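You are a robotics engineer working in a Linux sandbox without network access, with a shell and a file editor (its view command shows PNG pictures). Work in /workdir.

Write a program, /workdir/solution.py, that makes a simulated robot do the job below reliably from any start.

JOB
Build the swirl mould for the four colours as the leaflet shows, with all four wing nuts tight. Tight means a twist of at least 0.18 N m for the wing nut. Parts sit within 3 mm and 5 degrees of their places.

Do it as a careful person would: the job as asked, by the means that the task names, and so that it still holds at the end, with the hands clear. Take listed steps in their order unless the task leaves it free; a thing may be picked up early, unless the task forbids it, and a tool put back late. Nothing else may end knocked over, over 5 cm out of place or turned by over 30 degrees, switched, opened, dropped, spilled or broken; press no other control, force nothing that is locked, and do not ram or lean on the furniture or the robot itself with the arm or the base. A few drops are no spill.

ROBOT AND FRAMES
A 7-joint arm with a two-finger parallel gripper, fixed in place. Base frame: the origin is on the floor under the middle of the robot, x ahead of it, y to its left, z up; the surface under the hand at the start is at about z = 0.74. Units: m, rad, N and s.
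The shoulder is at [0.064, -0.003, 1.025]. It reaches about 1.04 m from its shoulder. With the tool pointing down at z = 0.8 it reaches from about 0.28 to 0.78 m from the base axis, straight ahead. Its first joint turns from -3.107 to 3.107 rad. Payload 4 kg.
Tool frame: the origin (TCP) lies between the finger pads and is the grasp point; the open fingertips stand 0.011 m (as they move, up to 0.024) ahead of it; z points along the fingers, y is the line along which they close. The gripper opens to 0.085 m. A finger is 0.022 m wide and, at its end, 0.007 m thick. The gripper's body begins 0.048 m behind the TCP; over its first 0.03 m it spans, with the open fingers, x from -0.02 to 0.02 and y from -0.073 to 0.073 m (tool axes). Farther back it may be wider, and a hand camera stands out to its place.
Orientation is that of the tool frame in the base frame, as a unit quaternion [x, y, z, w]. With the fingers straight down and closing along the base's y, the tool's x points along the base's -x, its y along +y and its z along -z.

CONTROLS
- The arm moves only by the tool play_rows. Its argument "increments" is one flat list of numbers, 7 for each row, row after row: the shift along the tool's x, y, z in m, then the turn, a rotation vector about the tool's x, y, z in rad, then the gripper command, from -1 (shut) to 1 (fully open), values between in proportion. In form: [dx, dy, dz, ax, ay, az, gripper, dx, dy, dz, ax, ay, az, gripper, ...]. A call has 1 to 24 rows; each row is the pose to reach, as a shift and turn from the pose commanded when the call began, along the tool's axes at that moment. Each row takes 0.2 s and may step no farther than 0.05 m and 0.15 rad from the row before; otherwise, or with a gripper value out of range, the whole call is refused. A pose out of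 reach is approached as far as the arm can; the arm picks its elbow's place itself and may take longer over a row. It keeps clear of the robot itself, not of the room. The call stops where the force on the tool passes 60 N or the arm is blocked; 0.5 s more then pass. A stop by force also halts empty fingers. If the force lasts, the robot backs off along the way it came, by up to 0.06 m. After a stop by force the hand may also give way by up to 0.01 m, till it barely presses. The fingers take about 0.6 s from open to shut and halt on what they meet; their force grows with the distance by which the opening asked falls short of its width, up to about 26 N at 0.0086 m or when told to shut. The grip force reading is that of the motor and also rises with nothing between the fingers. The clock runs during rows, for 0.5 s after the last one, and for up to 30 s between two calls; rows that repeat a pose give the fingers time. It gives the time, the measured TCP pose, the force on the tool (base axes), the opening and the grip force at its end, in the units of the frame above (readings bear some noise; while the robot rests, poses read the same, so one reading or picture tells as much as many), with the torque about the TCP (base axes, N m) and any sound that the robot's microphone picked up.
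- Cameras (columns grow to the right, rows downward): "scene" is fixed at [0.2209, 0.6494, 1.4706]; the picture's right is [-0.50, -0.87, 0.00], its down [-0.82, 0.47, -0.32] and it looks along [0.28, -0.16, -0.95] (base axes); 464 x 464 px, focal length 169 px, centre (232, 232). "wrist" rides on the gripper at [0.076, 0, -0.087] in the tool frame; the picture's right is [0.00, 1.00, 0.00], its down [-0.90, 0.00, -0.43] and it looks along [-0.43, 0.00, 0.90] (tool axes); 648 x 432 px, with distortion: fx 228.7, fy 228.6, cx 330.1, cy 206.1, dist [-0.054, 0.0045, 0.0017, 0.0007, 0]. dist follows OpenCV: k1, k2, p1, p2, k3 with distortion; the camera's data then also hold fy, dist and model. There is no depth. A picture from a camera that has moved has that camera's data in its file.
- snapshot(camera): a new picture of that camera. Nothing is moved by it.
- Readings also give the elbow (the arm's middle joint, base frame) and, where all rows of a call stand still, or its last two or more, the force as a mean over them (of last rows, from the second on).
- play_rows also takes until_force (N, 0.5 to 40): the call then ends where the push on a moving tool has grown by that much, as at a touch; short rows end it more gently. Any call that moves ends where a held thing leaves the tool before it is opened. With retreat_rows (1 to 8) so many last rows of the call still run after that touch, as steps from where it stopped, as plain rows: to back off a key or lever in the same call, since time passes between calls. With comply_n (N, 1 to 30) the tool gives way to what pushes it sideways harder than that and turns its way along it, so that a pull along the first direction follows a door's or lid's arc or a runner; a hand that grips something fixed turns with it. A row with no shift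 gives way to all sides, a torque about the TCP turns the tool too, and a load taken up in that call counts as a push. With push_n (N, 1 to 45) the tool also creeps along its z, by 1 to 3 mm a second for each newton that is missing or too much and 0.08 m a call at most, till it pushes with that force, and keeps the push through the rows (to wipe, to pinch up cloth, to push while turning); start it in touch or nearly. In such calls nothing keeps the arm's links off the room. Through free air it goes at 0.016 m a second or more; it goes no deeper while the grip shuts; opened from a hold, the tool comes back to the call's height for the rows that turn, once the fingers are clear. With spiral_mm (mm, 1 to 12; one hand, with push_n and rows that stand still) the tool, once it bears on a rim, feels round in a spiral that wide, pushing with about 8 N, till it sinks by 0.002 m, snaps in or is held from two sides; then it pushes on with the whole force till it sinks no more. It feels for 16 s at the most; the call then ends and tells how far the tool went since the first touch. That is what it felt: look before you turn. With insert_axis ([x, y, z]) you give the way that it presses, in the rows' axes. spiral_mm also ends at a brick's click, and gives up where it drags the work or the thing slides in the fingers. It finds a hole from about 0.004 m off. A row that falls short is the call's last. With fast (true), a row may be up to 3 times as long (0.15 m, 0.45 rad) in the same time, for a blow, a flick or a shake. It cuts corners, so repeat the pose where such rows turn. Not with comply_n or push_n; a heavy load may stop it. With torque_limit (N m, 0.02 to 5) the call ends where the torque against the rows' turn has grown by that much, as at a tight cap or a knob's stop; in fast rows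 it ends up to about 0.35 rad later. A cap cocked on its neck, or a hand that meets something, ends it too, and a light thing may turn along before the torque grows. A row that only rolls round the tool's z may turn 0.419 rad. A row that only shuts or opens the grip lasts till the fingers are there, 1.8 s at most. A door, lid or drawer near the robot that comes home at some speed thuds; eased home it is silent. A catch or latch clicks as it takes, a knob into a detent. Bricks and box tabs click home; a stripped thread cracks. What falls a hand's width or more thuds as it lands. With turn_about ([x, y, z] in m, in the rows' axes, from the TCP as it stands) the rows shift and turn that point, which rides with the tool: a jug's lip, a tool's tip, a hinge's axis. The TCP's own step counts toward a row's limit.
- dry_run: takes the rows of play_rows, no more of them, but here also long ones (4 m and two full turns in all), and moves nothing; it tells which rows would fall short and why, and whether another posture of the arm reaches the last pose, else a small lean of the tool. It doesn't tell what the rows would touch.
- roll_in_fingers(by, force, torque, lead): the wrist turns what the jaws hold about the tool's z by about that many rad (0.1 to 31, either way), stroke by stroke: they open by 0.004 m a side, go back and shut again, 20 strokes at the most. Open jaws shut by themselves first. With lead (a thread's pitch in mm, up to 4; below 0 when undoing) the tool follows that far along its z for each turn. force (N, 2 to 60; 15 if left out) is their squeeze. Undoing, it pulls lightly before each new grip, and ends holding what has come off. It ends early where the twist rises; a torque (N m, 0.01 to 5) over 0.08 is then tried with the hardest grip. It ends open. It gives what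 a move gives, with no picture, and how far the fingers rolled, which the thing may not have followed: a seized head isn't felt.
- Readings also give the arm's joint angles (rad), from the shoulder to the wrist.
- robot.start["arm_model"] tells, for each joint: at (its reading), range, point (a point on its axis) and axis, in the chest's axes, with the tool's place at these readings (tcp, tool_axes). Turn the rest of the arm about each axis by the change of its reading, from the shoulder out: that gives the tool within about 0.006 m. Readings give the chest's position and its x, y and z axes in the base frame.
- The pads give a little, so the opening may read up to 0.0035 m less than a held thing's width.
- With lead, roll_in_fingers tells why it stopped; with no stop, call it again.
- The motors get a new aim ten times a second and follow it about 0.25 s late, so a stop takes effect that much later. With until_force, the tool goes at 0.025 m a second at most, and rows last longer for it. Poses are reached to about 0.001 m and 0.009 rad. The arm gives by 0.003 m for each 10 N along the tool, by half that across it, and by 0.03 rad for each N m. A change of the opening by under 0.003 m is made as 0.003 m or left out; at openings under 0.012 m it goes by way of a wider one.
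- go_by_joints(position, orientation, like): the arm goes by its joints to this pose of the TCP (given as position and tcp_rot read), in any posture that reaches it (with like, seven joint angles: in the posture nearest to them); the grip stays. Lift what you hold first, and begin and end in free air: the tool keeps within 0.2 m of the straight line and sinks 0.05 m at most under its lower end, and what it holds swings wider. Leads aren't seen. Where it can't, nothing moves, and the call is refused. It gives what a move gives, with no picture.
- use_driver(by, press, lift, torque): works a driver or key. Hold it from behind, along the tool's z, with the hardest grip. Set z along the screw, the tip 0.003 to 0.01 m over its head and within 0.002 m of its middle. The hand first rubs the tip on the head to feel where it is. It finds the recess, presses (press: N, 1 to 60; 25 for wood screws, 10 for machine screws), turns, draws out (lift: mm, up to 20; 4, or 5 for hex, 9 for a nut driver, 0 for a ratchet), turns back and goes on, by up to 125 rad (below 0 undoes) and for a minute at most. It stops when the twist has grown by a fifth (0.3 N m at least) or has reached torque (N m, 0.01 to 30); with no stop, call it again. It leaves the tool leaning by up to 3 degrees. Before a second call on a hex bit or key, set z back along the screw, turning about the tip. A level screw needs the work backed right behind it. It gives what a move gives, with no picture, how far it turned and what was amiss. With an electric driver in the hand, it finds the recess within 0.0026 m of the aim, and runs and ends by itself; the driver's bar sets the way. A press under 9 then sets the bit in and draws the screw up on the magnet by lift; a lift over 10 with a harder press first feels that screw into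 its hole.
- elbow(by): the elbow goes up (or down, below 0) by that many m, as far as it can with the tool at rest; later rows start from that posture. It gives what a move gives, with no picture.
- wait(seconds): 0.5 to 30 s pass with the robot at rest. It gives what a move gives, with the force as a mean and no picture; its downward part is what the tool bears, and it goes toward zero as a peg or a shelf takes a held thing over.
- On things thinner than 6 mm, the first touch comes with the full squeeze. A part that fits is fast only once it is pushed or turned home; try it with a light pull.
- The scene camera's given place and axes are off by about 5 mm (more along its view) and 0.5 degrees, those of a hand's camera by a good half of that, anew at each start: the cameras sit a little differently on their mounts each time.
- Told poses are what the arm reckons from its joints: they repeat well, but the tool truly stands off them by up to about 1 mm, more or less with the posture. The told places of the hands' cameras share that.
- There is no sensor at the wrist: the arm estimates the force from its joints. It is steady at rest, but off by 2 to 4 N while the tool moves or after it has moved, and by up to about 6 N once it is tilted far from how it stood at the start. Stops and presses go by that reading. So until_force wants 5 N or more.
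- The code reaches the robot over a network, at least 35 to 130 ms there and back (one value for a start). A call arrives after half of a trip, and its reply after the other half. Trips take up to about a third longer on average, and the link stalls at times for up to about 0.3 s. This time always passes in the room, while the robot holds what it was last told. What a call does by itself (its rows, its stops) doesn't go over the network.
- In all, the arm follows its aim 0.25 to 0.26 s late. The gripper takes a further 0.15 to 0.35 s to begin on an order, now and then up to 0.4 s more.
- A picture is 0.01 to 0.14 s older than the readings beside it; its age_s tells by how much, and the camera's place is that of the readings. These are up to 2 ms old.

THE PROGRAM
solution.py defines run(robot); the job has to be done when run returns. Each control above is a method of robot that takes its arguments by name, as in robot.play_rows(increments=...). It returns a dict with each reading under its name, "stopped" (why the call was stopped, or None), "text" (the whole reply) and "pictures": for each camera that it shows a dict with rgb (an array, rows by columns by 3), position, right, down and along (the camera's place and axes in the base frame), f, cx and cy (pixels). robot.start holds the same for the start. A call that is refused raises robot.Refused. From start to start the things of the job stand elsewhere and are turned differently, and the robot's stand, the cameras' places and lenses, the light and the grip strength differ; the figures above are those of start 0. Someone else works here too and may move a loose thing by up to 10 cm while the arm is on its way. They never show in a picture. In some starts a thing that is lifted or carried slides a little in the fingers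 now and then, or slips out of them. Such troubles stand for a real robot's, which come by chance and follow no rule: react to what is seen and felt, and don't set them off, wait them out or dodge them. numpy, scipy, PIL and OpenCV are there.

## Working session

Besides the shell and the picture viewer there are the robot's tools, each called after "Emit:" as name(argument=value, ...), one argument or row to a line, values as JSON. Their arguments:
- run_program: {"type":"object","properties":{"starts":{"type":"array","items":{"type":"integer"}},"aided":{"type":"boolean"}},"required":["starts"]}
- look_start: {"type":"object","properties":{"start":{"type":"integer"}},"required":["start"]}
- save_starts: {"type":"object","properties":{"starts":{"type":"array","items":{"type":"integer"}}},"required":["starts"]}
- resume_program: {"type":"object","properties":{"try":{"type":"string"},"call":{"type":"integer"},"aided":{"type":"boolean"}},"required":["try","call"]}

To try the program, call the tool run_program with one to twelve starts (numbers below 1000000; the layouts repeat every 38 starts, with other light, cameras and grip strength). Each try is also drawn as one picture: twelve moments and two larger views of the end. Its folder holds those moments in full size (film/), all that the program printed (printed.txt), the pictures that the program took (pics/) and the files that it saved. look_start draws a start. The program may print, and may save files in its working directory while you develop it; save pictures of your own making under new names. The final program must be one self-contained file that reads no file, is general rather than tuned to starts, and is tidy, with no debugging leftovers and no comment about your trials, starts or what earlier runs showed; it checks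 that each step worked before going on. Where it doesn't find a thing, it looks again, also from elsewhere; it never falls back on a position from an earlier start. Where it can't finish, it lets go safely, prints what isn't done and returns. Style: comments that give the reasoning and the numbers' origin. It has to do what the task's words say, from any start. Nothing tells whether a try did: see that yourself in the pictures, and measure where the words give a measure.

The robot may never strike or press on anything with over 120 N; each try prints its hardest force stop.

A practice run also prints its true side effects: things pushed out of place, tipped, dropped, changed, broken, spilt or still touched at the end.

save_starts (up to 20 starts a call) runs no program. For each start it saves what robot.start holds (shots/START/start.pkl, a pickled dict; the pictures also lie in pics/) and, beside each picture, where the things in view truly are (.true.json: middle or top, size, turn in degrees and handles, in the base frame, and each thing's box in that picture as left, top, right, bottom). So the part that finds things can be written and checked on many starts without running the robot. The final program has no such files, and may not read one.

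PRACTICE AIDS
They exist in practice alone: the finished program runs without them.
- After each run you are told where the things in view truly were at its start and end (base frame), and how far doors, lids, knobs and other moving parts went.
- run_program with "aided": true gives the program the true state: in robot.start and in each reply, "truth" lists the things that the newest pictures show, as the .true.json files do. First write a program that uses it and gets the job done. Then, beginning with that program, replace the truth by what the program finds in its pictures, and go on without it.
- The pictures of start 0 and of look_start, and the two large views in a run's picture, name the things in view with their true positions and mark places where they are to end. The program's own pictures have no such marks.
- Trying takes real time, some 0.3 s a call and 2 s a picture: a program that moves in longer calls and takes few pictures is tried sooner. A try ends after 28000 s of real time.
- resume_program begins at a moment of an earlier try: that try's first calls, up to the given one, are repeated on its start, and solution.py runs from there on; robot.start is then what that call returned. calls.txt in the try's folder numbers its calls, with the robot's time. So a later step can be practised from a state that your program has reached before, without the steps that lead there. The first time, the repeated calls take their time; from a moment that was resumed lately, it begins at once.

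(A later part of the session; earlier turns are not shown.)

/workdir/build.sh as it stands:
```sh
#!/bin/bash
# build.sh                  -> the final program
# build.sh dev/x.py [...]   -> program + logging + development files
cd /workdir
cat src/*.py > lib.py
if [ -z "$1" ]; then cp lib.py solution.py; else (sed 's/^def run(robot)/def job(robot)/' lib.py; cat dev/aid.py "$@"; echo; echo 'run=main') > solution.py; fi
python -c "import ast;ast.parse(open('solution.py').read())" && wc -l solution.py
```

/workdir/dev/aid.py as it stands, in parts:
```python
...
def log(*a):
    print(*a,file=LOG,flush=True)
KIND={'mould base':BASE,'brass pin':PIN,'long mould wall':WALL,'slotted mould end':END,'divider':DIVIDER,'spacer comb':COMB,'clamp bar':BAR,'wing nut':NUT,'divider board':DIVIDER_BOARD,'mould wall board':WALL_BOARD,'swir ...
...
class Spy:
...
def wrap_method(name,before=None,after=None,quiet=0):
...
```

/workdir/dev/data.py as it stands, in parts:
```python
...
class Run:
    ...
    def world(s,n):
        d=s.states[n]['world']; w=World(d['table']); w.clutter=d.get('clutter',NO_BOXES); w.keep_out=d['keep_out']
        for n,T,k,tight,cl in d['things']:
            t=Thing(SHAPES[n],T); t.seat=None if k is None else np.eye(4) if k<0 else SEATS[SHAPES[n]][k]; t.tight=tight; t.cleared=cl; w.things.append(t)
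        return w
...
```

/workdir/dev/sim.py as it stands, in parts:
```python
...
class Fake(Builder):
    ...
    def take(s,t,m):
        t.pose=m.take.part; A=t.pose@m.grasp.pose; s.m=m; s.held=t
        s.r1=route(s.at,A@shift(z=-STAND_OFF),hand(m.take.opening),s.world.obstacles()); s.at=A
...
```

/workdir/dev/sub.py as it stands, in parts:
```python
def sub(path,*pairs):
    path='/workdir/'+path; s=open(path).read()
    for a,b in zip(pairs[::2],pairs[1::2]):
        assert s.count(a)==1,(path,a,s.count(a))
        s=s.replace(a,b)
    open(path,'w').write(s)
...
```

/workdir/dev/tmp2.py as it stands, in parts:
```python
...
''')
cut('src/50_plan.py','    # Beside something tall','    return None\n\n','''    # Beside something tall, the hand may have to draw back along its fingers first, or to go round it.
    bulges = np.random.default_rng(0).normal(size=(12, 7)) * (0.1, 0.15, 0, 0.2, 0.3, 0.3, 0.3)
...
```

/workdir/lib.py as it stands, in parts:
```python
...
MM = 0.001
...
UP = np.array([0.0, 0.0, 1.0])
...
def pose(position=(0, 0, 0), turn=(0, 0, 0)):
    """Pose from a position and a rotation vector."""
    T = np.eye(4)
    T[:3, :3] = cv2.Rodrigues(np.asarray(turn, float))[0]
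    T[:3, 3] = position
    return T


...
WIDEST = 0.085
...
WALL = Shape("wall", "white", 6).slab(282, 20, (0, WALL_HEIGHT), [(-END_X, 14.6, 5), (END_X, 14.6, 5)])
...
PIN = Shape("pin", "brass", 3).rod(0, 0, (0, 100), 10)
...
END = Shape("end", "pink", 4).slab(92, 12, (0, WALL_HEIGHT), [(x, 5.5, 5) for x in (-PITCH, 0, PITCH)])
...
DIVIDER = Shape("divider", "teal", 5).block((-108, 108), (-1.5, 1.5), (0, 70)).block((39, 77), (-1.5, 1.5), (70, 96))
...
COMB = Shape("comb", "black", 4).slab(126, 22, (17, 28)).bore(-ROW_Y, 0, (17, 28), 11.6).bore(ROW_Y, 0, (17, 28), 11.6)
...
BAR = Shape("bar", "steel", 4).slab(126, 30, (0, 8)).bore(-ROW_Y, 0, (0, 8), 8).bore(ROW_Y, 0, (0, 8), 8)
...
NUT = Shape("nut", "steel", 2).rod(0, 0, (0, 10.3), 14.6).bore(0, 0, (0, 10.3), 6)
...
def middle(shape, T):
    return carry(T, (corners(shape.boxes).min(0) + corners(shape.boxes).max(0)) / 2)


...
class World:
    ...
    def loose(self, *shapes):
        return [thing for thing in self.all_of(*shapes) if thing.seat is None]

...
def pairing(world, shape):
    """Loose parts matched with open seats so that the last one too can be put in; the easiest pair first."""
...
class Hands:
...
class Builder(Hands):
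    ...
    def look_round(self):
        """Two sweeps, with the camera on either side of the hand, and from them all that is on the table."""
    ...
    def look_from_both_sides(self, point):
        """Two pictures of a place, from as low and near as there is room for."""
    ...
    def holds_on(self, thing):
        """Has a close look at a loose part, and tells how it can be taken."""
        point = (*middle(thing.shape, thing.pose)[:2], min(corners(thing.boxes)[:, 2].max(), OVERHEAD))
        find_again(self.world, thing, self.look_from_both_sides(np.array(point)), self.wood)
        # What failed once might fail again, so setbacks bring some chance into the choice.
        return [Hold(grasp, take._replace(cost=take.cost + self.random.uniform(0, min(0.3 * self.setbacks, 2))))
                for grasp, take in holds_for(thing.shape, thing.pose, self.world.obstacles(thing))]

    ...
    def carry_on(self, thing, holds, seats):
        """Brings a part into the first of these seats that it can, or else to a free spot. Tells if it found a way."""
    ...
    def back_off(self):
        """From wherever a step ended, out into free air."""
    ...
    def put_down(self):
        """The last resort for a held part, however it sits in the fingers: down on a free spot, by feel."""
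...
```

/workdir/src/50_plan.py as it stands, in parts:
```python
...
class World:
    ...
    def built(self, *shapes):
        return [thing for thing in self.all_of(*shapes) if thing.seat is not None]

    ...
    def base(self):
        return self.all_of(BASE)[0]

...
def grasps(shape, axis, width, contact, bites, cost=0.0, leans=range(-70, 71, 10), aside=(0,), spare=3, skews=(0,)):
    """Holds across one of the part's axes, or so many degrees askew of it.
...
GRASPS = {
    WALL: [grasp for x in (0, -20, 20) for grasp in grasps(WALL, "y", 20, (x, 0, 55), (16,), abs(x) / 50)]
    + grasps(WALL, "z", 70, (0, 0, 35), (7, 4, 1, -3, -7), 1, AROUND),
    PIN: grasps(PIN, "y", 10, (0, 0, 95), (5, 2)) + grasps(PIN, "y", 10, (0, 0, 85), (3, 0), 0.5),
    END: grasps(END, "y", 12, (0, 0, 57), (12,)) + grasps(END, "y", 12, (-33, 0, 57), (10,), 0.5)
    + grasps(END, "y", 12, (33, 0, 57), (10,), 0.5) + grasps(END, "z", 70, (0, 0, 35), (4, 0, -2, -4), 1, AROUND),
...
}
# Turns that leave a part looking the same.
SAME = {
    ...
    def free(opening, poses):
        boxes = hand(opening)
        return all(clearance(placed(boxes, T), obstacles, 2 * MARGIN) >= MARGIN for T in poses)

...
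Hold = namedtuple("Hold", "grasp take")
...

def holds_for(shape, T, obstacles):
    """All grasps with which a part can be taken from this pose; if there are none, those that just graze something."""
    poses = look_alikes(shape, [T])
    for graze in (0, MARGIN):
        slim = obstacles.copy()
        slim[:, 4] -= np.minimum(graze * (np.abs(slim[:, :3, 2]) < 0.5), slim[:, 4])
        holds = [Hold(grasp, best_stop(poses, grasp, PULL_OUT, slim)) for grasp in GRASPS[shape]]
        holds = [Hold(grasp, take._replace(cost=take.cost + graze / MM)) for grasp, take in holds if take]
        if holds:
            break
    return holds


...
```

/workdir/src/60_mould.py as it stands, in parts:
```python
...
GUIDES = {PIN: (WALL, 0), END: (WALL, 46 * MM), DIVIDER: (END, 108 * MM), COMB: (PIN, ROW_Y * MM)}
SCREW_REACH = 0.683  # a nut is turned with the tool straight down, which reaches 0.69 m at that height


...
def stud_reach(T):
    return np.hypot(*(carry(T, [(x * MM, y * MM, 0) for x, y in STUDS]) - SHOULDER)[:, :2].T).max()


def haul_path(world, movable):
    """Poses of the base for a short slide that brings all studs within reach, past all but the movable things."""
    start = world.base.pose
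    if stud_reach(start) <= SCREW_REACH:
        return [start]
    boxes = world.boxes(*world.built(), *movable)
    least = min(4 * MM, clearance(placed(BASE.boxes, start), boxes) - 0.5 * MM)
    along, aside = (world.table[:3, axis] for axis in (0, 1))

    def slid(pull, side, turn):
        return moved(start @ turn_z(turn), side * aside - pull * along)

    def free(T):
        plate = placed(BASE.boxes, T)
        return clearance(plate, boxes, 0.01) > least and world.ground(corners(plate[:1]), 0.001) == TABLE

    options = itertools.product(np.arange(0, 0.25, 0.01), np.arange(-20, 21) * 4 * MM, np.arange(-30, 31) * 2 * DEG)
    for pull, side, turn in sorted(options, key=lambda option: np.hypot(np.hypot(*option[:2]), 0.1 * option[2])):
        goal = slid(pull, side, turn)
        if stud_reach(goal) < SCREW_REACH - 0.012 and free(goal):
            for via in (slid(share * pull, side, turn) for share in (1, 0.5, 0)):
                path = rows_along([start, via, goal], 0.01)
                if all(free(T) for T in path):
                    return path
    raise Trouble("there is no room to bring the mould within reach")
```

```bash
cd /workdir; cat src/80_builder.py src/90_run.py dev/aid.py dev/quick.py dev/full.py
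```

```text
# ---------------------------------------------------------------------------
# The job: look round, then one step after the other, each planned from what was last seen.
# ---------------------------------------------------------------------------

LOOKOUT = 1.05  # the fingers pass over the leaflet's top, 0.27 m above the table


class Builder(Hands):
    def __init__(self, robot):
        super().__init__(robot)
        self.rounds = 0
        self.setbacks = 0  # since a part was last built in
        self.random = np.random.default_rng(0)
        self.wood = None
        self.overview = []  # pictures that show where the table ends

    def find_table(self):
        """First sight of the table. The hand starts rolled close to its stop, so it turns the short way."""
        azimuth, radius, height = to_polar(self.arm.tcp)[:3]
        self.go(from_polar(azimuth, radius, max(height, LOOKOUT), np.sign(self.arm.reply["joint angles"][6]) * np.pi / 2))
        scene = self.robot.snapshot(camera="scene")["pictures"]["scene"]
        self.overview += [Picture(scene, self.arm.tcp, self.arm.opening, inv(self.arm.tcp) @ camera_place(scene)), self.look()]
        self.world = World(find_table(self.overview, [wood_colour([picture]) for picture in self.overview]))

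    def sweep(self, radius, height, roll):
        """Pictures along an arc over the table, drawn in where the room's walls are near. Each round has other places."""
        load, obstacles = self.load(WIDEST), self.world.obstacles(self.held)
        turns = np.linspace(-52, 52, 6) + (-7, 0, 7)[self.rounds % 3]
        azimuths = np.minimum(heading(self.world.table[:3, 0]) + turns * DEG, JOINT_HIGH[0] - 6 * DEG)
        pictures = []
        for azimuth in azimuths[::1 if to_polar(self.arm.tcp)[0] < azimuths.mean() else -1]:
            options = (from_polar(azimuth, drawn_in, height, roll) for drawn_in in np.arange(radius, 0.33, -0.03))
            for T in options:
                if joints(T) is not None and clearance(placed(load, T), obstacles, 0.06) > 0.05:
                    self.travel(T, None if self.held else WIDEST)
                    pictures.append(self.look())
                    pictures[-1].hand = np.vstack([placed(load[:-len(hand(WIDEST))], self.arm.tcp), pictures[-1].hand])
                    break
        return pictures

    def look_round(self):
        """Two sweeps, with the camera on either side of the hand, and from them all that is on the table."""
        if not self.world:
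            self.find_table()
        world, first = self.world, not self.world.things
        height = LOOKOUT if first or self.held else LOOKOUT - 0.07
        roll = np.copysign(np.pi / 2, to_polar(self.arm.tcp)[3])
        self.rounds += 1
        pictures = []
        for radius, roll in ((0.42, roll), (0.62, -roll)):
            pictures += self.sweep(radius, height, roll)
            if not pictures:
                raise Trouble("there is no room to look round")
            if first:
                self.wood = wood_colour(pictures)
                world.table = find_table(self.overview + pictures,
                                         [wood_colour([picture]) for picture in self.overview] + [self.wood] * len(pictures))
        if first:
            find_mould(table_survey(world, pictures, self.wood), world)
            self.mount = calibrate(pictures, self.mount, at_height(world.base.pose, TABLE))
            for picture in pictures:
                picture.set_mount(self.mount)
        take_stock(world, pictures, self.wood, self.held)

    def look_from_both_sides(self, point):
        """Two pictures of a place, from as low and near as there is room for."""
        azimuth, radius = to_polar(pose(point))[:2]
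        obstacles = self.world.obstacles()
        rolls = np.linspace(1, -1, 7) * np.copysign(80 * DEG, to_polar(self.arm.tcp)[3])
        for above, back in sorted(itertools.product(np.arange(0.06, 0.22, 0.02), np.arange(0, 0.32, 0.02)), key=sum):
            poses = [from_polar(azimuth, radius - np.copysign(back, radius - 0.45), point[2] + above, roll) for roll in rolls]
            if all(joints(T) is not None and clearance(placed(hand(WIDEST), T), obstacles) > 0.025 for T in poses):
                self.travel(poses[0], WIDEST)
                first = self.look()
                self.follow(rows_along(poses))
                return [first, self.look()]
        raise Trouble("there is no room for a closer look")

    def holds_on(self, thing):
        """Has a close look at a loose part, and tells how it can be taken."""
        point = (*middle(thing.shape, thing.pose)[:2], min(corners(thing.boxes)[:, 2].max(), OVERHEAD))
        find_again(self.world, thing, self.look_from_both_sides(np.array(point)), self.wood)
        # What failed once might fail again, so setbacks bring some chance into the choice.
        return [Hold(grasp, take._replace(cost=take.cost + self.random.uniform(0, min(0.3 * self.setbacks, 2))))
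                for grasp, take in holds_for(thing.shape, thing.pose, self.world.obstacles(thing))]

    def spots_for(self, thing):
        """Free spots, the best first; after setbacks, others first."""
        spots = free_spots(self.world, thing)
        return list(np.roll(spots, -(self.setbacks // 2), axis=0))

    def look_into_seat(self, shape, seat):
        """A part that was lost over its seat may have dropped in."""
        world, self.doubt = self.world, None
        thing = Thing(shape, world.base.pose @ seat, seat)
        pictures = self.look_from_both_sides(np.array([*thing.pose[:2, 3], corners(thing.boxes)[:, 2].max()]))
        twins = [other for other in world.loose(shape) if clearance(other.boxes, thing.boxes) < 0]
        world.things = [other for other in world.things if other not in twins]
        self.locate_mould(pictures)
        found = fit_seated(world, thing, pictures)
        thing.pose = found.pose
        world.things += [thing] if found.support > SEEN + 0.1 else twins

    def carry_on(self, thing, holds, seats):
        """Brings a part into the first of these seats that it can, or else to a free spot. Tells if it found a way."""
        moves = ((best_fitting(self.world, thing, holds, seat), seat) for seat in seats)
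        move, seat = next((option for option in moves if option[0]), (None, None))
        move = move or best_set_down(self.world, thing, holds, self.spots_for(thing))
        if not move:
            return False
        if not self.held:
            self.take(thing, move)
            self.lift(PULL_OUT)
        if seat is None:
            self.set_down(move.leave)
            self.setbacks += bool(seats)
        else:
            self.slide_in(seat, move.leave)
            thing.seat, self.doubt = seat, None
            self.let_go(move.leave.opening)
            self.confirm(thing, [self.look()])
        return True

    def see_to_held(self, seats):
        """A part that is still in the hand after a trouble gets one more try. Then it is put down, to be taken anew."""
        if not self.retried:
            self.retried = True
            self.locate_held(self.look())
            self.grasp = self.grasp._replace(pose=inv(self.grip))
            if self.carry_on(self.held, [Hold(self.grasp, Stop(0, None, None))], seats):
                return
        name = self.held.shape.name
        self.put_down()
        raise Trouble(f"the {name} had to be put down")

    def haul(self, path):
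        """Slides the mould along a path by its first wall."""
        world = self.world
        wall = world.built(WALL)[0]
        obstacles = world.obstacles(wall, world.base)
        moves = []
        for grasp, take in holds_for(WALL, wall.pose, obstacles):
            leave = best_stop((path[-1] @ inv(path[0]) @ take.part)[None], grasp, 0.01, obstacles)
            moves += [Move(grasp.cost + take.cost + leave.cost, grasp, take, leave)] if leave else []
        if not moves:
            raise Trouble("the mould can't be held to slide it")
        move = min(moves, key=lambda move: move.cost)
        self.take(wall, move)
        self.held = None
        tool = inv(path[0]) @ self.arm.aim
        self.arm.play([T @ tool for T in path], until_force=25)
        world.move_mould(self.arm.tcp @ inv(tool))
        self.let_go(move.leave.opening)
        self.locate_mould([self.look()], [wall])

    def step(self):
        """Does the next thing that is to be done. Tells if there was one."""
        world, shape = self.world, due(self.world)
        if self.held:
            self.see_to_held(open_seats(world, shape) if self.held.shape is shape else [])
            return True
        if self.doubt:
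            self.look_into_seat(*self.doubt)
            return True
        for nut in world.built(NUT):
            if not nut.tight:
                self.screw_down(nut)
                return True
        if shape is None:
            return False
        # The small parts may lie where the mould has to pass, or where its walls would keep the hand from them.
        path = haul_path(world, world.loose(COMB, NUT))
        world.keep_out = site(path)
        for thing in world.loose(COMB, BAR, NUT) if shape in (WALL, PIN) else []:
            thing.cleared = thing.cleared or not crowded(world, thing)
            if not thing.cleared and holds_for(thing.shape, thing.pose, world.obstacles(thing)):
                thing.cleared = True
                if self.carry_on(thing, self.holds_on(thing), []):
                    return True
        if len(path) > 1 and len(world.built()) > 1:
            self.haul(haul_path(world, []))
            return True
        for thing, seat in pairing(world, shape):
            if self.carry_on(thing, self.holds_on(thing), [seat] + open_seats(world, shape)):
                return True
        raise Trouble(f"no {shape.name} is found that can be taken")

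    def back_off(self):
        """From wherever a step ended, out into free air."""
        arm = self.arm
        if self.held and not self.holding():
            self.held, self.among_things = None, arm.tcp[2, 3] < OVERHEAD
        if not self.held and self.among_things:
            arm.set_jaws(self.release)
            arm.go(arm.aim @ shift(z=-STAND_OFF), step=0.02)
            self.among_things = False
        rows = climb(arm.aim, TABLE + 0.22, 0.6)
        if gap(rows[0], rows[-1])[0] > MM:
            arm.play(rows_along(rows, 0.02))

    def progress(self):
        return sum(1 + thing.tight for thing in self.world.built()) if self.world else 0

    def finish(self):
        """Puts down what is still held, clears the hand, and tells what isn't done."""
        try:
            self.back_off()
            if self.held:
                self.put_down()
                self.back_off()
        except Trouble as trouble:
            print(f"The hand may not be clear: {trouble}.")
        left = [f"{count} {shape.name}(s) to put in" for shape in SEATS
                if (count := len(open_seats(self.world, shape) if self.world else SEATS[shape]))]
        left += ["a nut to tighten" for nut in (self.world.built(NUT) if self.world else []) if not nut.tight]
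        print("Not done: " + ", ".join(left) + "." if left else "The mould is built and its four nuts are tight.")

    def put_down(self):
        """The last resort for a held part, however it sits in the fingers: down on a free spot, by feel."""
        height = OVERHEAD + np.linalg.norm(corners(placed(self.held.shape.boxes, self.grip)), axis=1).max()
        self.follow(rows_along(climb(self.arm.aim, height, 0.6)))
        for turn, spot in itertools.product((to_polar(self.arm.aim)[3:], [0]), self.spots_for(self.held)):
            top, bottom = (from_polar(*to_polar(pose(spot))[:2], z, *turn) for z in (height, TABLE))
            if all(joints(T) is not None for T in (top, bottom)):
                self.travel(top)
                self.arm.go(bottom, step=CREEP, until_force=TOUCH)
                self.let_go(self.release)
                return
        raise Trouble(f"there is no room for the {self.held.shape.name}")


# Troubles come by chance, and most are over after one more look. So many in a row with no part built in are not.
MOST_SETBACKS = 16


def run(robot):
    builder = Builder(robot)
    record, lost = 0, True
    while builder.setbacks < MOST_SETBACKS:
        try:
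            if lost:
                builder.back_off()
                builder.look_round()
                lost = False
            if not builder.step():
                break
        except Trouble as trouble:
            print(f"Setback: {trouble}.")
            builder.setbacks, lost = builder.setbacks + 1, True
        if builder.progress() > record:
            record, builder.setbacks = builder.progress(), 0
    builder.finish()

import pickle, time, sys, traceback
LOG=open('log.txt','w')
def log(*a):
    print(*a,file=LOG,flush=True)
KIND={'mould base':BASE,'brass pin':PIN,'long mould wall':WALL,'slotted mould end':END,'divider':DIVIDER,'spacer comb':COMB,'clamp bar':BAR,'wing nut':NUT,'divider board':DIVIDER_BOARD,'mould wall board':WALL_BOARD,'swirl mould leaflet':LEAFLET}
def fmt(T): return f"{np.round(T[:3,3]/MM,1).tolist()} {np.round(rotvec(T)/DEG,1).tolist()}"
TRUTH={}
class Spy:
    def __init__(s,robot):
        s.r=robot; s.start=robot.start; s.Refused=robot.Refused; s.n=0; s.truth=[]; s.t=0
    def __getattr__(s,name):
        f=getattr(s.r,name)
        def g(**k):
            o=f(**k); s.n+=1
            if name=='snapshot':
                tr=o.get('truth',[]); s.truth=tr['things'] if isinstance(tr,dict) else tr
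                log(f'#{s.n} snapshot')
            elif name=='dry_run': log(f'#{s.n} dry',o['text'])
            else:
                s.t=o['time_s']
                kk={a:b for a,b in k.items() if a!='increments'}
                log(f"#{s.n} {name} {len(k.get('increments',[]))//7} {kk or ''} t={o['time_s']} p={o['position']} F={o['force']} M={o['ft_torque']} op={o['opening']} ff={o['finger_force']} j3={o['joint angles'][2]} {(o['stopped'] or '')[:90]}",{a:b for a,b in o.items() if a not in('stopped','text','time_s','position','tcp_rot','force','ft_torque','opening','finger_force','joint angles','elbow','chest position','chest axes','pictures','truth') and not a.startswith(('joints allow','stopped in','mean force'))} or '')
            return o
        return g
_fit=fit; FITS=open('fits.pkl','wb'); NPIC=[0]; QUIET=[0]
_look=Hands.look
def look(self):
    p=_look(self); NPIC[0]+=1; p.k=NPIC[0]
    pickle.dump(('pic',p.k,p.tool,p.opening,self.mount,self.robot.n,self.robot.truth),FITS); FITS.flush()
    return p
Hands.look=look
def fit(shape,T,pictures,others,spread,axes=None,search=6,**k):
    f=_fit(shape,T,pictures,others,spread,axes,search,**k)
    if len(pictures)<3 and not QUIET[0] and hasattr(pictures[0],'k'):
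        log(f'   fit {shape.name} p{pictures[0].k} n={f.count} s={f.support:.2f} d={fmt(inv(T)@f.pose)}')
        pickle.dump(('fit',[p.k for p in pictures],shape.name if shape.name!='mould' else (shape.edges.astype(np.float32),shape.radii.astype(np.float32),shape.cores),T,others.astype(np.float32),spread,axes,search,f.pose,f.support),FITS); FITS.flush()
    return f
_find=find
def find(*a,**k):
    QUIET[0]+=1
    try: return _find(*a,**k)
    finally: QUIET[0]-=1
def freeze(w):
    return dict(table=w.table,clutter=w.clutter,keep_out=w.keep_out,things=[(t.shape.name,t.pose,None if t.seat is None else (-1 if t.shape is BASE else [s is t.seat for s in SEATS[t.shape]].index(True)),t.tight,t.cleared) for t in w.things])
def thaw(d):
    w=World(d['table']); w.clutter=d.get('clutter',NO_BOXES); w.keep_out=d['keep_out']; S={s.name:s for s in KIND.values()}
    for n,T,k,tight,cl in d['things']:
        t=Thing(S[n],T); t.seat=None if k is None else np.eye(4) if k<0 else SEATS[S[n]][k]; t.tight=tight; t.cleared=cl; w.things.append(t)
    return w
def save_state(h,tag):
    if not h.world: return
    d=dict(world=freeze(h.world),mount=h.mount,aim=h.arm.aim,tcp=h.arm.tcp,jaws=h.arm.jaws,n=h.robot.n,wood=h.wood,rounds=h.rounds,release=h.release,grip=h.grip,taken=h.taken,grasp=h.grasp and tuple(h.grasp),held=h.world.things.index(h.held) if h.held in h.world.things else None,k=NPIC[0])
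    pickle.dump(('state',h.robot.n,tag,d),FITS); FITS.flush()
def load_state(h,run,n):
    f=open(f'/workdir/runs/{run}/fits.pkl','rb')
    while 1:
        r=pickle.load(f)
        if r[0]=='state' and r[1]==n: break
    d=r[3]; h.world=thaw(d['world']); h.arm.aim=d['aim']; h.arm.jaws=d['jaws']; h.robot.n=n
    for k in ('mount','wood','rounds','release','grip','taken'): setattr(h,k,d[k])
    h.grasp=d['grasp'] and Grasp(*d['grasp']); h.held=None if d['held'] is None else h.world.things[d['held']]
def wrap_method(name,before=None,after=None,quiet=0):
    f=getattr(Builder,name)
    def g(self,*a,**k):
        if before: before(self,*a)
        QUIET[0]+=quiet
        try: o=f(self,*a,**k)
        finally: QUIET[0]-=quiet
        if after: after(self,o,*a)
        return o
    setattr(Builder,name,g)
def lean(T): return round(np.degrees(np.arccos(np.clip(-T[2,2],-1,1))))
def verror(h,t):
    c=[x for x in h.robot.truth if KIND.get(x['name']) is t.shape]
    if not c: return ''
    m=middle(t.shape,t.pose); x=min(c,key=lambda x:np.linalg.norm(m-x['centre']))
    return f"err={np.round((m-x['centre'])/MM,1).tolist()} tilt {x['tilt']}/{np.degrees(np.arccos(np.clip(t.pose[2,2],-1,1))):.0f} yaw {x['yaw']}/{heading(t.pose[:3,0])/DEG:.1f}"
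wrap_method('step',lambda h:(save_state(h,'step'),log(f'=== STEP call {h.robot.n} t={h.robot.t} built {len(h.world.built())}')))
wrap_method('look_round',lambda h:(save_state(h,'round'),log(f'=== ROUND call {h.robot.n}')),lambda h,o:log('=== STOCK',' '.join(f'{s.name}:{len(h.world.all_of(s))}' for s in KIND.values() if len(h.world.all_of(s))!=(KINDS[s].count if s in KINDS else 1)) or 'complete'))
wrap_method('back_off',lambda h:(save_state(h,'back'),log(f'=== BACK call {h.robot.n}')))
wrap_method('holds_on',None,lambda h,o,t:log('=== holds',t.shape.name,len(o),verror(h,t)))
wrap_method('take',lambda h,t,m:log('=== take',t.shape.name,'lean',lean(m.take.part@m.grasp.pose),lean(m.leave.part@m.grasp.pose),'w',m.grasp.width,'open',round(m.take.opening,4),round(m.leave.opening,4),'cost',round(m.cost,2)))
wrap_method('set_down',lambda h,l:log('=== set_down',fmt(l.part)))
wrap_method('haul',lambda h,p:log('=== haul',np.round(gap(p[0],p[-1]),3)))
_fs=fit_seated
def fit_seated(w,t,p):
    QUIET[0]+=t.shape is NUT
    f=_fs(w,t,p); QUIET[0]-=t.shape is NUT
    if t.shape is NUT: log(f'=== nut s={f.support:.2f} n={f.count}',fmt(inv(w.base.pose@t.seat)@f.pose))
    return f
wrap_method('look_into_seat',None,lambda h,o,s,seat:log('=== into seat',s.name,len(h.world.built(s))))
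_Trouble=Trouble.__init__
def _ti(s,*a): _Trouble(s,*a); log('=== TROUBLE',*a)
Trouble.__init__=_ti

MOST_SETBACKS=5
_bo=Builder.back_off
def _limit(h):
    if h.robot.t>LIMIT: h.setbacks=99
    _bo(h)
LIMIT=2000; Builder.back_off=_limit
def main(robot):
    try: job(Spy(robot))
    except Exception: log(traceback.format_exc()); print(traceback.format_exc()[-600:])
# screw down only the first nut
_sd=Builder.screw_down
def screw_down(self,nut):
    if any(t.tight for t in self.world.built(NUT)): nut.tight=True
    else: _sd(self,nut)
Builder.screw_down=screw_down
```

```bash
cd /workdir; cat dev/data.py dev/show.py dev/sub.py dev/sim.py lg.sh ov.sh; ls runs | tail -12; ls runs/024_start55 | head -20; df -h . | tail -1
```

```text
import sys,pickle; sys.path.insert(0,'/workdir'); sys.path.insert(0,'/workdir/dev')
from lib import *
import lib
from show import sheet
np.set_printoptions(suppress=True,linewidth=200,precision=3)
KIND={'mould base':BASE,'brass pin':PIN,'long mould wall':WALL,'slotted mould end':END,'divider':DIVIDER,'spacer comb':COMB,'clamp bar':BAR,'wing nut':NUT,'divider board':DIVIDER_BOARD,'mould wall board':WALL_BOARD,'swirl mould leaflet':LEAFLET}
def true_pose(t):
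    s=KIND[t['name']]; T=pose(t['centre'],(0,0,t['yaw']*DEG))
    if s is BAR: T=T@turn_z(np.pi/2)
    if s is LEAFLET: return at_height(T,0.74)@shift(0,-0.0965,0.003)@turn_x(55*DEG)
    if t['tilt']>45: T=T@turn_x(np.pi/2)
    return T@shift(z=-t['size'][2]/2)
def tcp_of(r): return pose(r['position'],Rotation.from_quat(r['tcp_rot']).as_rotvec())
def load(i):
    d=pickle.load(open(f'/workdir/data/s{i}.pkl','rb'))
    M=inv(tcp_of(d['start']))@camera_place(d['start']['pictures']['wrist'])
    pics=[Picture(x['pic'],tcp_of(x['reply']),x['reply']['opening'],M) for x in d['data']]
    th=[(KIND[t['name']],true_pose(t),t) for t in d['truth'] if t['name'] in KIND]
    return pics,th,M,d
def draw(pic,items,others=None,sc=2,col=(255,255,0)):
    im=cv2.resize(pic.rgb,None,fx=sc,fy=sc,interpolation=cv2.INTER_CUBIC).clip(0,255).astype(np.uint8)
    for k,it in enumerate(items):
        s,T=it[:2]
        o=np.vstack([NO_BOXES]+[placed(x[0].boxes,x[1]) for j,x in enumerate(items) if j!=k])
        P,_=seen_edges(s,T,pic,o)
        for u in (pic.project(carry(T,P))+0.5)*sc-0.5: cv2.circle(im,(int(u[0]*16),int(u[1]*16)),12,col,-1,cv2.LINE_AA,4)
    return im
def wire(im,pic,boxes,sc=2,col=(255,0,0)):
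    for b in boxes:
        c=corners(b[None])
        for i,j in itertools.combinations(range(8),2):
            if bin(i^j).count('1')==1:
                u=(pic.project(np.linspace(c[i],c[j],6))+0.5)*sc-0.5
                if pic.inside(u/sc,-100).all(): cv2.polylines(im,[(u*16).astype(np.int32)],False,col,1,cv2.LINE_AA,4)
    return im
def things(i):
    import json
    th={}
    for c in ('scene','wrist'):
        for t in json.load(open(f'/workdir/shots/{i}/pics/000_{c}.true.json'))['things']:
            th[(t['name'],tuple(t['centre']))]=t
    return [(KIND[t['name']],true_pose(t),t) for t in th.values() if t['name'] in KIND]
COL={'base':(150,150,160),'wall':(255,255,255),'pin':(255,200,0),'end':(255,100,160),'divider':(0,200,200),'comb':(120,90,60),'bar':(200,200,255),'nut':(255,60,60),'leaflet':(200,200,120)}
def topview(items,extra=(),sc=500,x0=-0.25,y0=-0.55,n=1.5):
    im=np.zeros((int(n*sc),int(n*sc),3),np.uint8)
    px=lambda P:(np.c_[(y0+n-P[:,1])*sc,(x0+n-P[:,0])*sc]*16).astype(np.int32)
    cv2.circle(im,tuple(int(v) for v in px(SHOULDER[None])[0]),int(0.70*sc*16),(0,90,0),1,cv2.LINE_AA,4)
    for boxes,col in [(placed(it[0].boxes,it[1]),COL.get(it[0].name,(70,90,130))) for it in items]+list(extra):
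        for b in boxes: cv2.polylines(im,[cv2.convexHull(px(corners(b[None])))],True,col,1,cv2.LINE_AA,4)
    return im
def table_from_scene(st):
    sc=st['pictures']['scene']
    p=Picture(sc,np.eye(4),0.085,camera_place(sc))
    xs=np.arange(-0.8,1.5,0.005); X,Y=np.meshgrid(xs,xs)
    px=p.project(np.dstack([X,Y,0*X+TABLE])); o=sample(p.rgb,px)*p.inside(px)[...,None]
    l=np.log(o+4); a=l[...,0]-l[...,1]; b=l[...,1]-l[...,2]
    m=((a>0.08)&(a<0.6)&(b>0.15)&(b<0.75)).astype(np.uint8)
    m=cv2.morphologyEx(m,cv2.MORPH_OPEN,np.ones((5,5)))
    n,lab,stt,c=cv2.connectedComponentsWithStats(cv2.dilate(m,np.ones((9,9))))
    k=1+np.argmax(stt[1:,4])
    pts=np.c_[X[(lab==k)&(m>0)],Y[(lab==k)&(m>0)]].astype(np.float32)
    r=cv2.minAreaRect(pts); ang=round(r[2]%90/45)%2*45*DEG
    u=np.array([np.cos(ang),np.sin(ang)]); v=np.array([-u[1],u[0]])
    far=np.percentile(pts@u,99.8); right=np.percentile(pts@v,0.3)
    return pose((*((far-0.4)*u+(right+0.66)*v),TABLE),(0,0,ang)),np.array([0.4,0.66])
def true_world(i):
    import os
    st=pickle.load(open(f'/workdir/shots/{i}/start.pkl','rb'))
    w=World(table_from_scene(st)[0]); th=things(i)
    if os.path.exists(f'/workdir/data/w{i}.pkl'): w.table,c,_=pickle.load(open(f'/workdir/data/w{i}.pkl','rb')); w.clutter=np.vstack([NO_BOXES]+[placed(box((-12,12),(-12,12),(0,30)),pose(p)) for p in c[::4]])
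    if os.path.exists(f'/workdir/data/s{i}.pkl'):
        for x in load(i)[1]:
            if not any(y[0] is x[0] and np.linalg.norm(np.subtract(x[2]['centre'],y[2]['centre']))<0.004 for y in th): th.append(x)
    w.things=[Thing(s,T) for s,T,t in th]
    def frame(P,Q):
        P=np.array(P)*MM; Q=np.array(Q); a=heading(Q[1]-Q[0])-heading(P[1]-P[0])
        T=turn_z(a); return moved(T,(*(Q.mean(0)[:2]-carry(T,(*P.mean(0),0))[:2]),TABLE))
    side=lambda t:t.pose[:3,3]@w.table[:3,1]; depth=lambda t:t.pose[:3,3]@w.table[:3,0]
    if not w.all_of(WALL_BOARD): w.things.append(Thing(WALL_BOARD,frame([(35,-75),(35,75)],[t.pose[:3,3] for t in sorted(w.all_of(END),key=depth)])))
    if not w.all_of(DIVIDER_BOARD): w.things.append(Thing(DIVIDER_BOARD,frame([(103,0),(27,0)],[t.pose[:3,3] for t in sorted(w.all_of(DIVIDER),key=side)[::2]])))
    if not w.all_of(LEAFLET): w.things.append(Thing(LEAFLET,w.table@shift(0.07,0.05)@turn_z(-np.pi/2)@shift(z=0.003)@turn_x(55*DEG)))
    w.base.seat=np.eye(4)
    return w
SHAPES={s.name:s for s in KIND.values()}; SHAPES['grooves']=WALL.grooves
class Run:
    def __init__(s,name):
        import glob
        s.dir=f'/workdir/runs/{name}'; s.files=sorted(glob.glob(s.dir+'/pics/*_wrist.png'),key=lambda f:int(f.split('/')[-1].split('_')[0])); s.meta={}; s.fits=[]; s.states={}; s.truth={}
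        f=open(s.dir+'/fits.pkl','rb')
        try:
            while 1:
                r=pickle.load(f)
                if r[0]=='pic': s.meta[r[1]]=r[2:6]; s.truth[r[1]]=r[6] if len(r)>6 else []
                elif r[0]=='state': s.states[r[1]]=dict(r[3],tag=r[2])
                else:
                    sh=SHAPES[r[2]] if isinstance(r[2],str) else Shape('mould','grey',0)
                    if sh.name=='mould': sh.edges,sh.radii,sh.boxes=[x.astype(float) for x in r[2]]; sh.cores=sh.boxes
                    s.fits.append(dict(k=r[1][0],ks=r[1],shape=sh,T=r[3],others=r[4].astype(float),spread=r[5],axes=r[6],search=r[7],out=r[8],support=r[9]))
        except EOFError: pass
        s.files=s.files[len(s.files)-len(s.meta):]
    def pic(s,k,mount=None):
        import json
        f=s.files[k-1]; d=json.load(open(f[:-3]+'json')); d['rgb']=cv2.imread(f)[:,:,::-1]
        tool,op,M,n=s.meta[k]
        p=Picture(d,tool,op,s.meta[max(s.meta)][2] if mount is None else mount); p.k=k
        return p
    def between(s,a,b): return [k for k,m in s.meta.items() if a<m[3]<=b]
    def world(s,n):
        d=s.states[n]['world']; w=World(d['table']); w.clutter=d.get('clutter',NO_BOXES); w.keep_out=d['keep_out']
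        for n,T,k,tight,cl in d['things']:
            t=Thing(SHAPES[n],T); t.seat=None if k is None else np.eye(4) if k<0 else SEATS[SHAPES[n]][k]; t.tight=tight; t.cleared=cl; w.things.append(t)
        return w
    def show(s,k,sc=2,key='out'):
        p=s.pic(k); im=cv2.resize(p.rgb,None,fx=sc,fy=sc,interpolation=cv2.INTER_CUBIC).clip(0,255).astype(np.uint8)
        for f in s.fits:
            if k in f['ks']: dots(im,p,f['shape'],f[key],f['others'],sc,(0,255,255) if f['shape'].name=='mould' else (255,255,0))
        return im
def dots(im,p,shape,T,others,sc,col):
    P,_=seen_edges(shape,T,p,others)
    for u in (p.project(carry(T,P))+0.5)*sc-0.5: cv2.circle(im,(int(u[0]*16),int(u[1]*16)),14,col,-1,cv2.LINE_AA,4)
    return im
import cv2,numpy as np,os
def sheet(ims,out,cols,sc=1,labels=None):
    """ims: RGB"""
    if os.path.exists(out): os.remove(out)
    ims=[np.clip(i,0,255).astype(np.uint8) for i in ims]; ims=[np.dstack([i]*3) if i.ndim==2 else i[:,:,::-1] for i in ims]
    ims=[cv2.resize(i,None,fx=sc,fy=sc,interpolation=cv2.INTER_AREA if sc<1 else cv2.INTER_CUBIC) for i in ims]
    h=max(i.shape[0] for i in ims); w=max(i.shape[1] for i in ims)
    ims=[np.ascontiguousarray(np.pad(i,((0,h-i.shape[0]),(0,w-i.shape[1]),(0,0)))) for i in ims]
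    for i,l in zip(ims,labels or []): cv2.putText(i,str(l),(4,h-6),0,0.5,(0,255,255),1)
    while len(ims)%cols: ims.append(ims[0]*0)
    cv2.imwrite(out,np.vstack([np.hstack(ims[i:i+cols]) for i in range(0,len(ims),cols)]))
def sub(path,*pairs):
    path='/workdir/'+path; s=open(path).read()
    for a,b in zip(pairs[::2],pairs[1::2]):
        assert s.count(a)==1,(path,a,s.count(a))
        s=s.replace(a,b)
    open(path,'w').write(s)
def cut(path,start,end,new):
    path='/workdir/'+path; s=open(path).read(); a=s.index(start); b=s.index(end,a) if end else len(s)
    open(path,'w').write(s[:a]+new+s[b:])
# the real Builder.step with the hands faked
from data import *
import time
def lean(T): return np.degrees(np.arccos(np.clip(-T[2,2],-1,1)))
class Fake(Builder):
    def __init__(s,w):
        s.world=w; s.held=s.doubt=None; s.setbacks=0; s.out=[]; s.at=from_polar(heading(w.table[:3,0]),0.5,1.05,0)
    def look(s): return None
    def confirm(s,*a): pass
    def holds_on(s,t): return holds_for(t.shape,t.pose,s.world.obstacles(t))
    def take(s,t,m):
        t.pose=m.take.part; A=t.pose@m.grasp.pose; s.m=m; s.held=t
        s.r1=route(s.at,A@shift(z=-STAND_OFF),hand(m.take.opening),s.world.obstacles()); s.at=A
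    def lift(s,h): s.at=moved(s.at,h*UP)
    def put(s,leave,rise,tag):
        t,m=s.held,s.m; B=leave.part@m.grasp.pose
        r2=route(s.at,moved(B,rise*UP),np.vstack([hand(m.grasp.width),placed(t.shape.boxes,inv(m.grasp.pose))]),s.world.obstacles(t))
        if tag or lean(s.at)>11 or not(s.r1 and r2): s.out.append(f"{t.shape.name[0]}{tag}{lean(s.at):.0f}/{lean(B):.0f}"+('' if s.r1 else '!R1')+('' if r2 else '!R2'))
        s.at=B@shift(z=-STAND_OFF); t.pose=leave.part; s.held=None
        if tag and t.pose[2,2]>0.85: t.pose=resting(t.shape,pose(t.pose[:3,3],(0,0,heading(t.pose[:3,0]))),corners(t.boxes)[:,2].min())
    def set_down(s,leave): s.put(leave,PULL_OUT,'s' if abs(leave.part[2,2])>0.85 else 'R')
    def slide_in(s,seat,leave): s.put(leave,ENTRY[s.held.shape]+HOVER+0.015,'')
    def let_go(s,o): pass
    def screw_down(s,n): n.tight=True
    def haul(s,path):
        d=gap(path[0],path[-1]); s.out.append(f'H{d[0]*1000:.0f},{d[1]/DEG:.0f}'); s.world.move_mould(path[-1])
def play(w,n=45):
    f=Fake(w); t0=time.time()
    try:
        for _ in range(n):
            if not f.step(): break
        else: f.out.append('!LOOP')
    except Trouble as e: f.out.append(f'!{e} [{len(w.loose(due(w)))}]')
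    return ' '.join(f.out)+f' {time.time()-t0:.0f}s'
def one(i): return play(true_world(i))
if __name__=='__main__':
    from multiprocessing import Pool
    L=[int(a) for a in sys.argv[1:]] or range(38)
    with Pool(2) as p:
        for i,o in zip(L,p.imap(one,L)): print(i,o,flush=True)
#!/bin/bash
# lg.sh run from to
sed -n "$2,$3p" runs/$1/log.txt | sed 's/play_rows/pr/; s/ j3=[-0-9.]*//; s/M=\[[^]]*\] //; s/{.mean force.*//; s/.until_force.: /uf/; s/the force on the tool changed by about/dF/; s/, /,/g' | grep -v snapshot | cut -c1-${4:-130}
#!/bin/bash
grep -n '^===' runs/$1/log.txt | grep -v -E 'STEP|BACK|ROUND' | sed 's/=== //; s/0000000000[0-9]*//; s/the arm did not get where it should//; s/; the commanded.*//; s/, /,/g' | cut -c1-${2:-105}
022_start38
022_start39
022_start40
022_start48
023_start41
023_start49
023_start52
023_start55
024_start41
024_start49
024_start52
024_start55
calls.txt
film
film.png
fits.pkl
log.txt
pics
printed.txt
solution.py
/dev/vda        252G  3.7G   78G   5% /
```

View /workdir/start0/pics/000_scene.png

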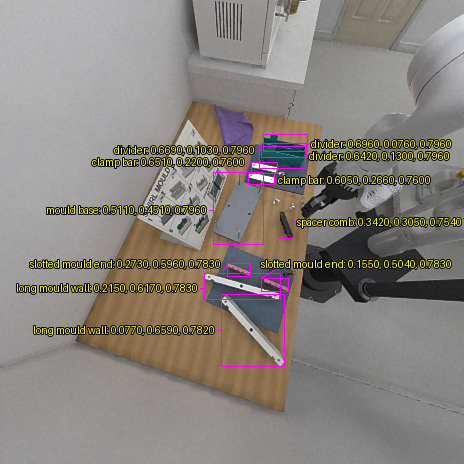

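```bash
cd /workdir/dev; cat > tmp.py <<'EOF'
from sub import *
sub('src/60_mould.py',
'''SCREW_REACH = 0.683  # a nut is turned with the tool straight down, which reaches 0.69 m at that height
''','''SCREW_REACH = 0.689  # a nut is looked at and turned with the tool straight down, which reaches this far
''',
'''    start = world.base.pose
    if stud_reach(start) <= SCREW_REACH:
        return [start]
    boxes = world.boxes(*world.built(), *movable)
''','''    start = world.base.pose
    # The mould is easy to hold while it is empty, so it is slid then, with room to spare for later nudges.
    if stud_reach(start) <= SCREW_REACH - (0 if world.built(PIN) else 6 * MM):
        return [start]
    boxes = np.vstack([world.boxes(*world.built(), *movable), world.clutter])
''',
'''        if stud_reach(goal) < SCREW_REACH - 0.012 and free(goal):''',
'''        if stud_reach(goal) < SCREW_REACH - 0.018 and free(goal):  # the mould lags behind the hand by up to 12 mm''')
sub('src/50_plan.py',
'''def holds_for(shape, T, obstacles):''','''def holds_for(shape, T, obstacles, more=()):''',
'''for grasp in GRASPS[shape]]
        holds = [Hold(grasp, take._replace''','''for grasp in (*GRASPS[shape], *more)]
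        holds = [Hold(grasp, take._replace''',
'''# Turns that leave a part looking the same.''',
'''# To slide the mould, a wall may also be held beside the comb, and by so little that a finger fits in beside a divider.
HAUL_GRASPS = [grasp for x in (-65, -45, 45, 65) for grasp in grasps(WALL, "y", 20, (x, 0, 65), (4,), 2)]
# Turns that leave a part looking the same.''')
sub('src/80_builder.py','holds_for(WALL, wall.pose, obstacles):','holds_for(WALL, wall.pose, obstacles, HAUL_GRASPS):')
EOF
python tmp.py; cd ..; ./build.sh dev/full.py; cd dev; sed -i 's/s.world=w; s.held=s.doubt=None;/s.world=w; s.random=np.random.default_rng(0); s.held=s.doubt=None;/' sim.py; time OMP_NUM_THREADS=1 timeout 560 python sim.py 2>&1 | cut -c1-150
```

```text
2112 solution.py
0 bs0/0 ns30/42 H35,3 n20/70 17s
1 cs0/16 bs0/0 nR20/20 H75,0 w20/20 n40/50 20s
2 n40/50 nR0/0 14s
3 bs20/20 H15,4 b20/20 n50/40 nR20/20 nR0/0 21s
4 H55,4 d20/20 nR0/0 20s
5 bs0/0 ns10/62 H115,4 w40/40 d20/20 19s
6 ns30/42 H47,4 w20/20 d20/20 nR20/20 n20/70 16s
7 cs0/16 bs0/0 nR10/10 H65,6 w20/20 d20/20 15s
8 bs0/0 H75,7 w20/20 n40/50 n40/50 n50/40 12s
9 bs0/0 nR0/0 n40/50 13s
10 bs10/10 ns10/62 cs10/63 nR10/10 ns10/62 17s
11 cs0/27 ns30/42 H75,0 wR20/70 w50/40 d20/20 n40/50 19s
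12 d20/20 nR20/20 n60/30 12s
13 nR0/0 n50/40 17s
14 nR10/10 H105,48 d20/20 d40/40 n60/30 nR0/0 n60/30 20s
15 cs0/0 bs0/0 ns30/42 ns40/32 H76,0 w20/20 !no nut is found that can be taken [0] 16s
16 cs0/16 bs10/10 w20/20 !no nut is found that can be taken [0] 9s
17 H36,2 d20/20 d30/30 nR0/0 nR0/0 26s
18 bs0/0 n40/50 14s
19 cs0/16 H29,8 d20/20 d30/30 n40/50 n60/30 n40/50 13s
20 bs0/0 w20/20 nR0/0 !no nut is found that can be taken [0] 15s
21 cs0/0 bs0/0 !no pin is found that can be taken [0] 4s
22 nR0/0 n40/50 20s
23 H5,1 d20/20 nR0/0 n40/50 !no nut is found that can be taken [0] 19s
24 bs0/0 n40/50 !no nut is found that can be taken [0] 11s
25 bs0/0 nR10/10 !no nut is found that can be taken [0] 17s
26 bs0/0 H75,2 d20/20 n40/50 !no nut is found that can be taken [0] 17s
27 n40/50 !no nut is found that can be taken [0] 14s
28 nR20/20 nR20/20 n20/70 nR30/30 n20/70 20s
29 cs20/25 bs0/0 !no nut is found that can be taken [0] 16s
30 H14,11 d20/20 !no nut is found that can be taken [0] 16s
31 cs10/10 H65,7 d20/20 d30/30 nR20/20 n20/70 18s
32 H6,4 d20/20 n40/50 !no nut is found that can be taken [0] 12s
33 d20/20 n40/50 n50/40 nR0/0 n50/40 16s
34 cs0/0 H65,13 d30/30 n50/40 nR40/40 !no nut is found that can be taken [0] 14s
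35 ns20/52 H24,0 cs0/63 nR0/0 !no nut is found that can be taken [0] 18s
36 cs0/0 bs0/0 H35,3 !no pin is found that can be taken [0] 5s
37 cs10/10 n40/50 nR20/20 !no nut is found that can be taken [0] 14s
real	5m1.592s
user	9m46.662s
sys	0m0.985s
```

```bash
cd /workdir; cat > dev/drop.py <<'EOF'

# practice only: opens the fingers for a moment in a lift or travel, to see the recovery work
DROP=dict(row=None,rng=None,p=0.3,w=0,left=99,kinds=None,span=(1,14))
_getattr=Spy.__getattr__
def _ga(s,name):
    g=_getattr(s,name)
    if name!='play_rows': return g
    def h(**k):
        if DROP['row'] is None: return g(**k)
        rows=np.array(k['increments']).reshape(-1,7)
        if (rows[:,6]>-0.99).any() or 'until_force' in k: DROP['row']=None; return g(**k)
        if DROP['row']>=len(rows): DROP['row']-=len(rows); return g(**k)
        i=DROP['row']; DROP['row']=None
        rows=np.vstack([rows,[rows[-1]]*4])[:min(i+4,24)]
        rows[i:i+3,6]=min(1,2*(DROP['w']+0.009)/WIDEST-1)
        log('=== INJECT row',i); DROP['left']-=1
        g(increments=rows.ravel().tolist())
        o=g(increments=[0,0,0,0,0,0,-1]*4); o['stopped']='injected drop'
        return o
    return h
Spy.__getattr__=_ga
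def _arm(h,o,t,m):
    if DROP['rng'] is None: DROP['rng']=np.random.default_rng(int(np.asarray(h.robot.start['pictures']['scene']['rgb']).sum())%99991+SALT)
    if t.seat is None and DROP['left']>0 and (not DROP['kinds'] or t.shape.name in DROP['kinds']) and DROP['rng'].random()<DROP['p']:
        DROP['row']=int(DROP['rng'].integers(*DROP['span'])); DROP['w']=m.grasp.width
SALT=0
wrap_method('take',None,_arm)
EOF
cat > dev/lab.py <<'EOF'

DROP['p']=1; DROP['span']=(1,17)
def job(robot):
    b=Builder(robot); b.back_off(); b.look_round()
    for shape in (NUT,BAR,DIVIDER,COMB,END,PIN,WALL,DIVIDER,END,PIN):
        try:
            pairs=pairing(b.world,shape)
            pairs=[p for p in pairs if p[0].pose[2,2]>0.98] or pairs
            if not pairs: continue
            b.carry_on(pairs[0][0],b.holds_on(pairs[0][0]),[pairs[0][1]])
        except Trouble: pass
        b.doubt=None
        try:
            b.back_off()
            if b.held: b.put_down(); b.back_off()
            old=[x for x in b.robot.seen.values()]
            b.robot.all=[]; b.look_round()
            c=[x for x in b.robot.all if KIND.get(x['name']) is shape]
            x=max(c,key=lambda x:min([np.linalg.norm(np.subtract(x['centre'],y['centre'])) for y in old if y['name']==x['name']]+[9]))
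            b.robot.seen={(y['name'],tuple(y['centre'])):y for y in b.robot.all}
            log('=== DROPPED',shape.name,x['centre'],'tilt',x['tilt'],'found',min([round(np.linalg.norm(middle(shape,t.pose)-x['centre'])/MM) for t in b.world.loose(shape)]+[999]))
            b.look_from_both_sides(np.array(x['centre'])+0.02*UP)
        except (Trouble,ValueError): pass
Spy.all=[]; Spy.seen={}
_look2=Hands.look
def look(self):
    p=_look2(self); self.robot.all=self.robot.all+self.robot.truth
    if self.rounds==1: self.robot.seen={(y['name'],tuple(y['centre'])):y for y in self.robot.all}
    return p
Hands.look=look
EOF
./build.sh dev/drop.py dev/lab.py
```

```text
2168 solution.py
```

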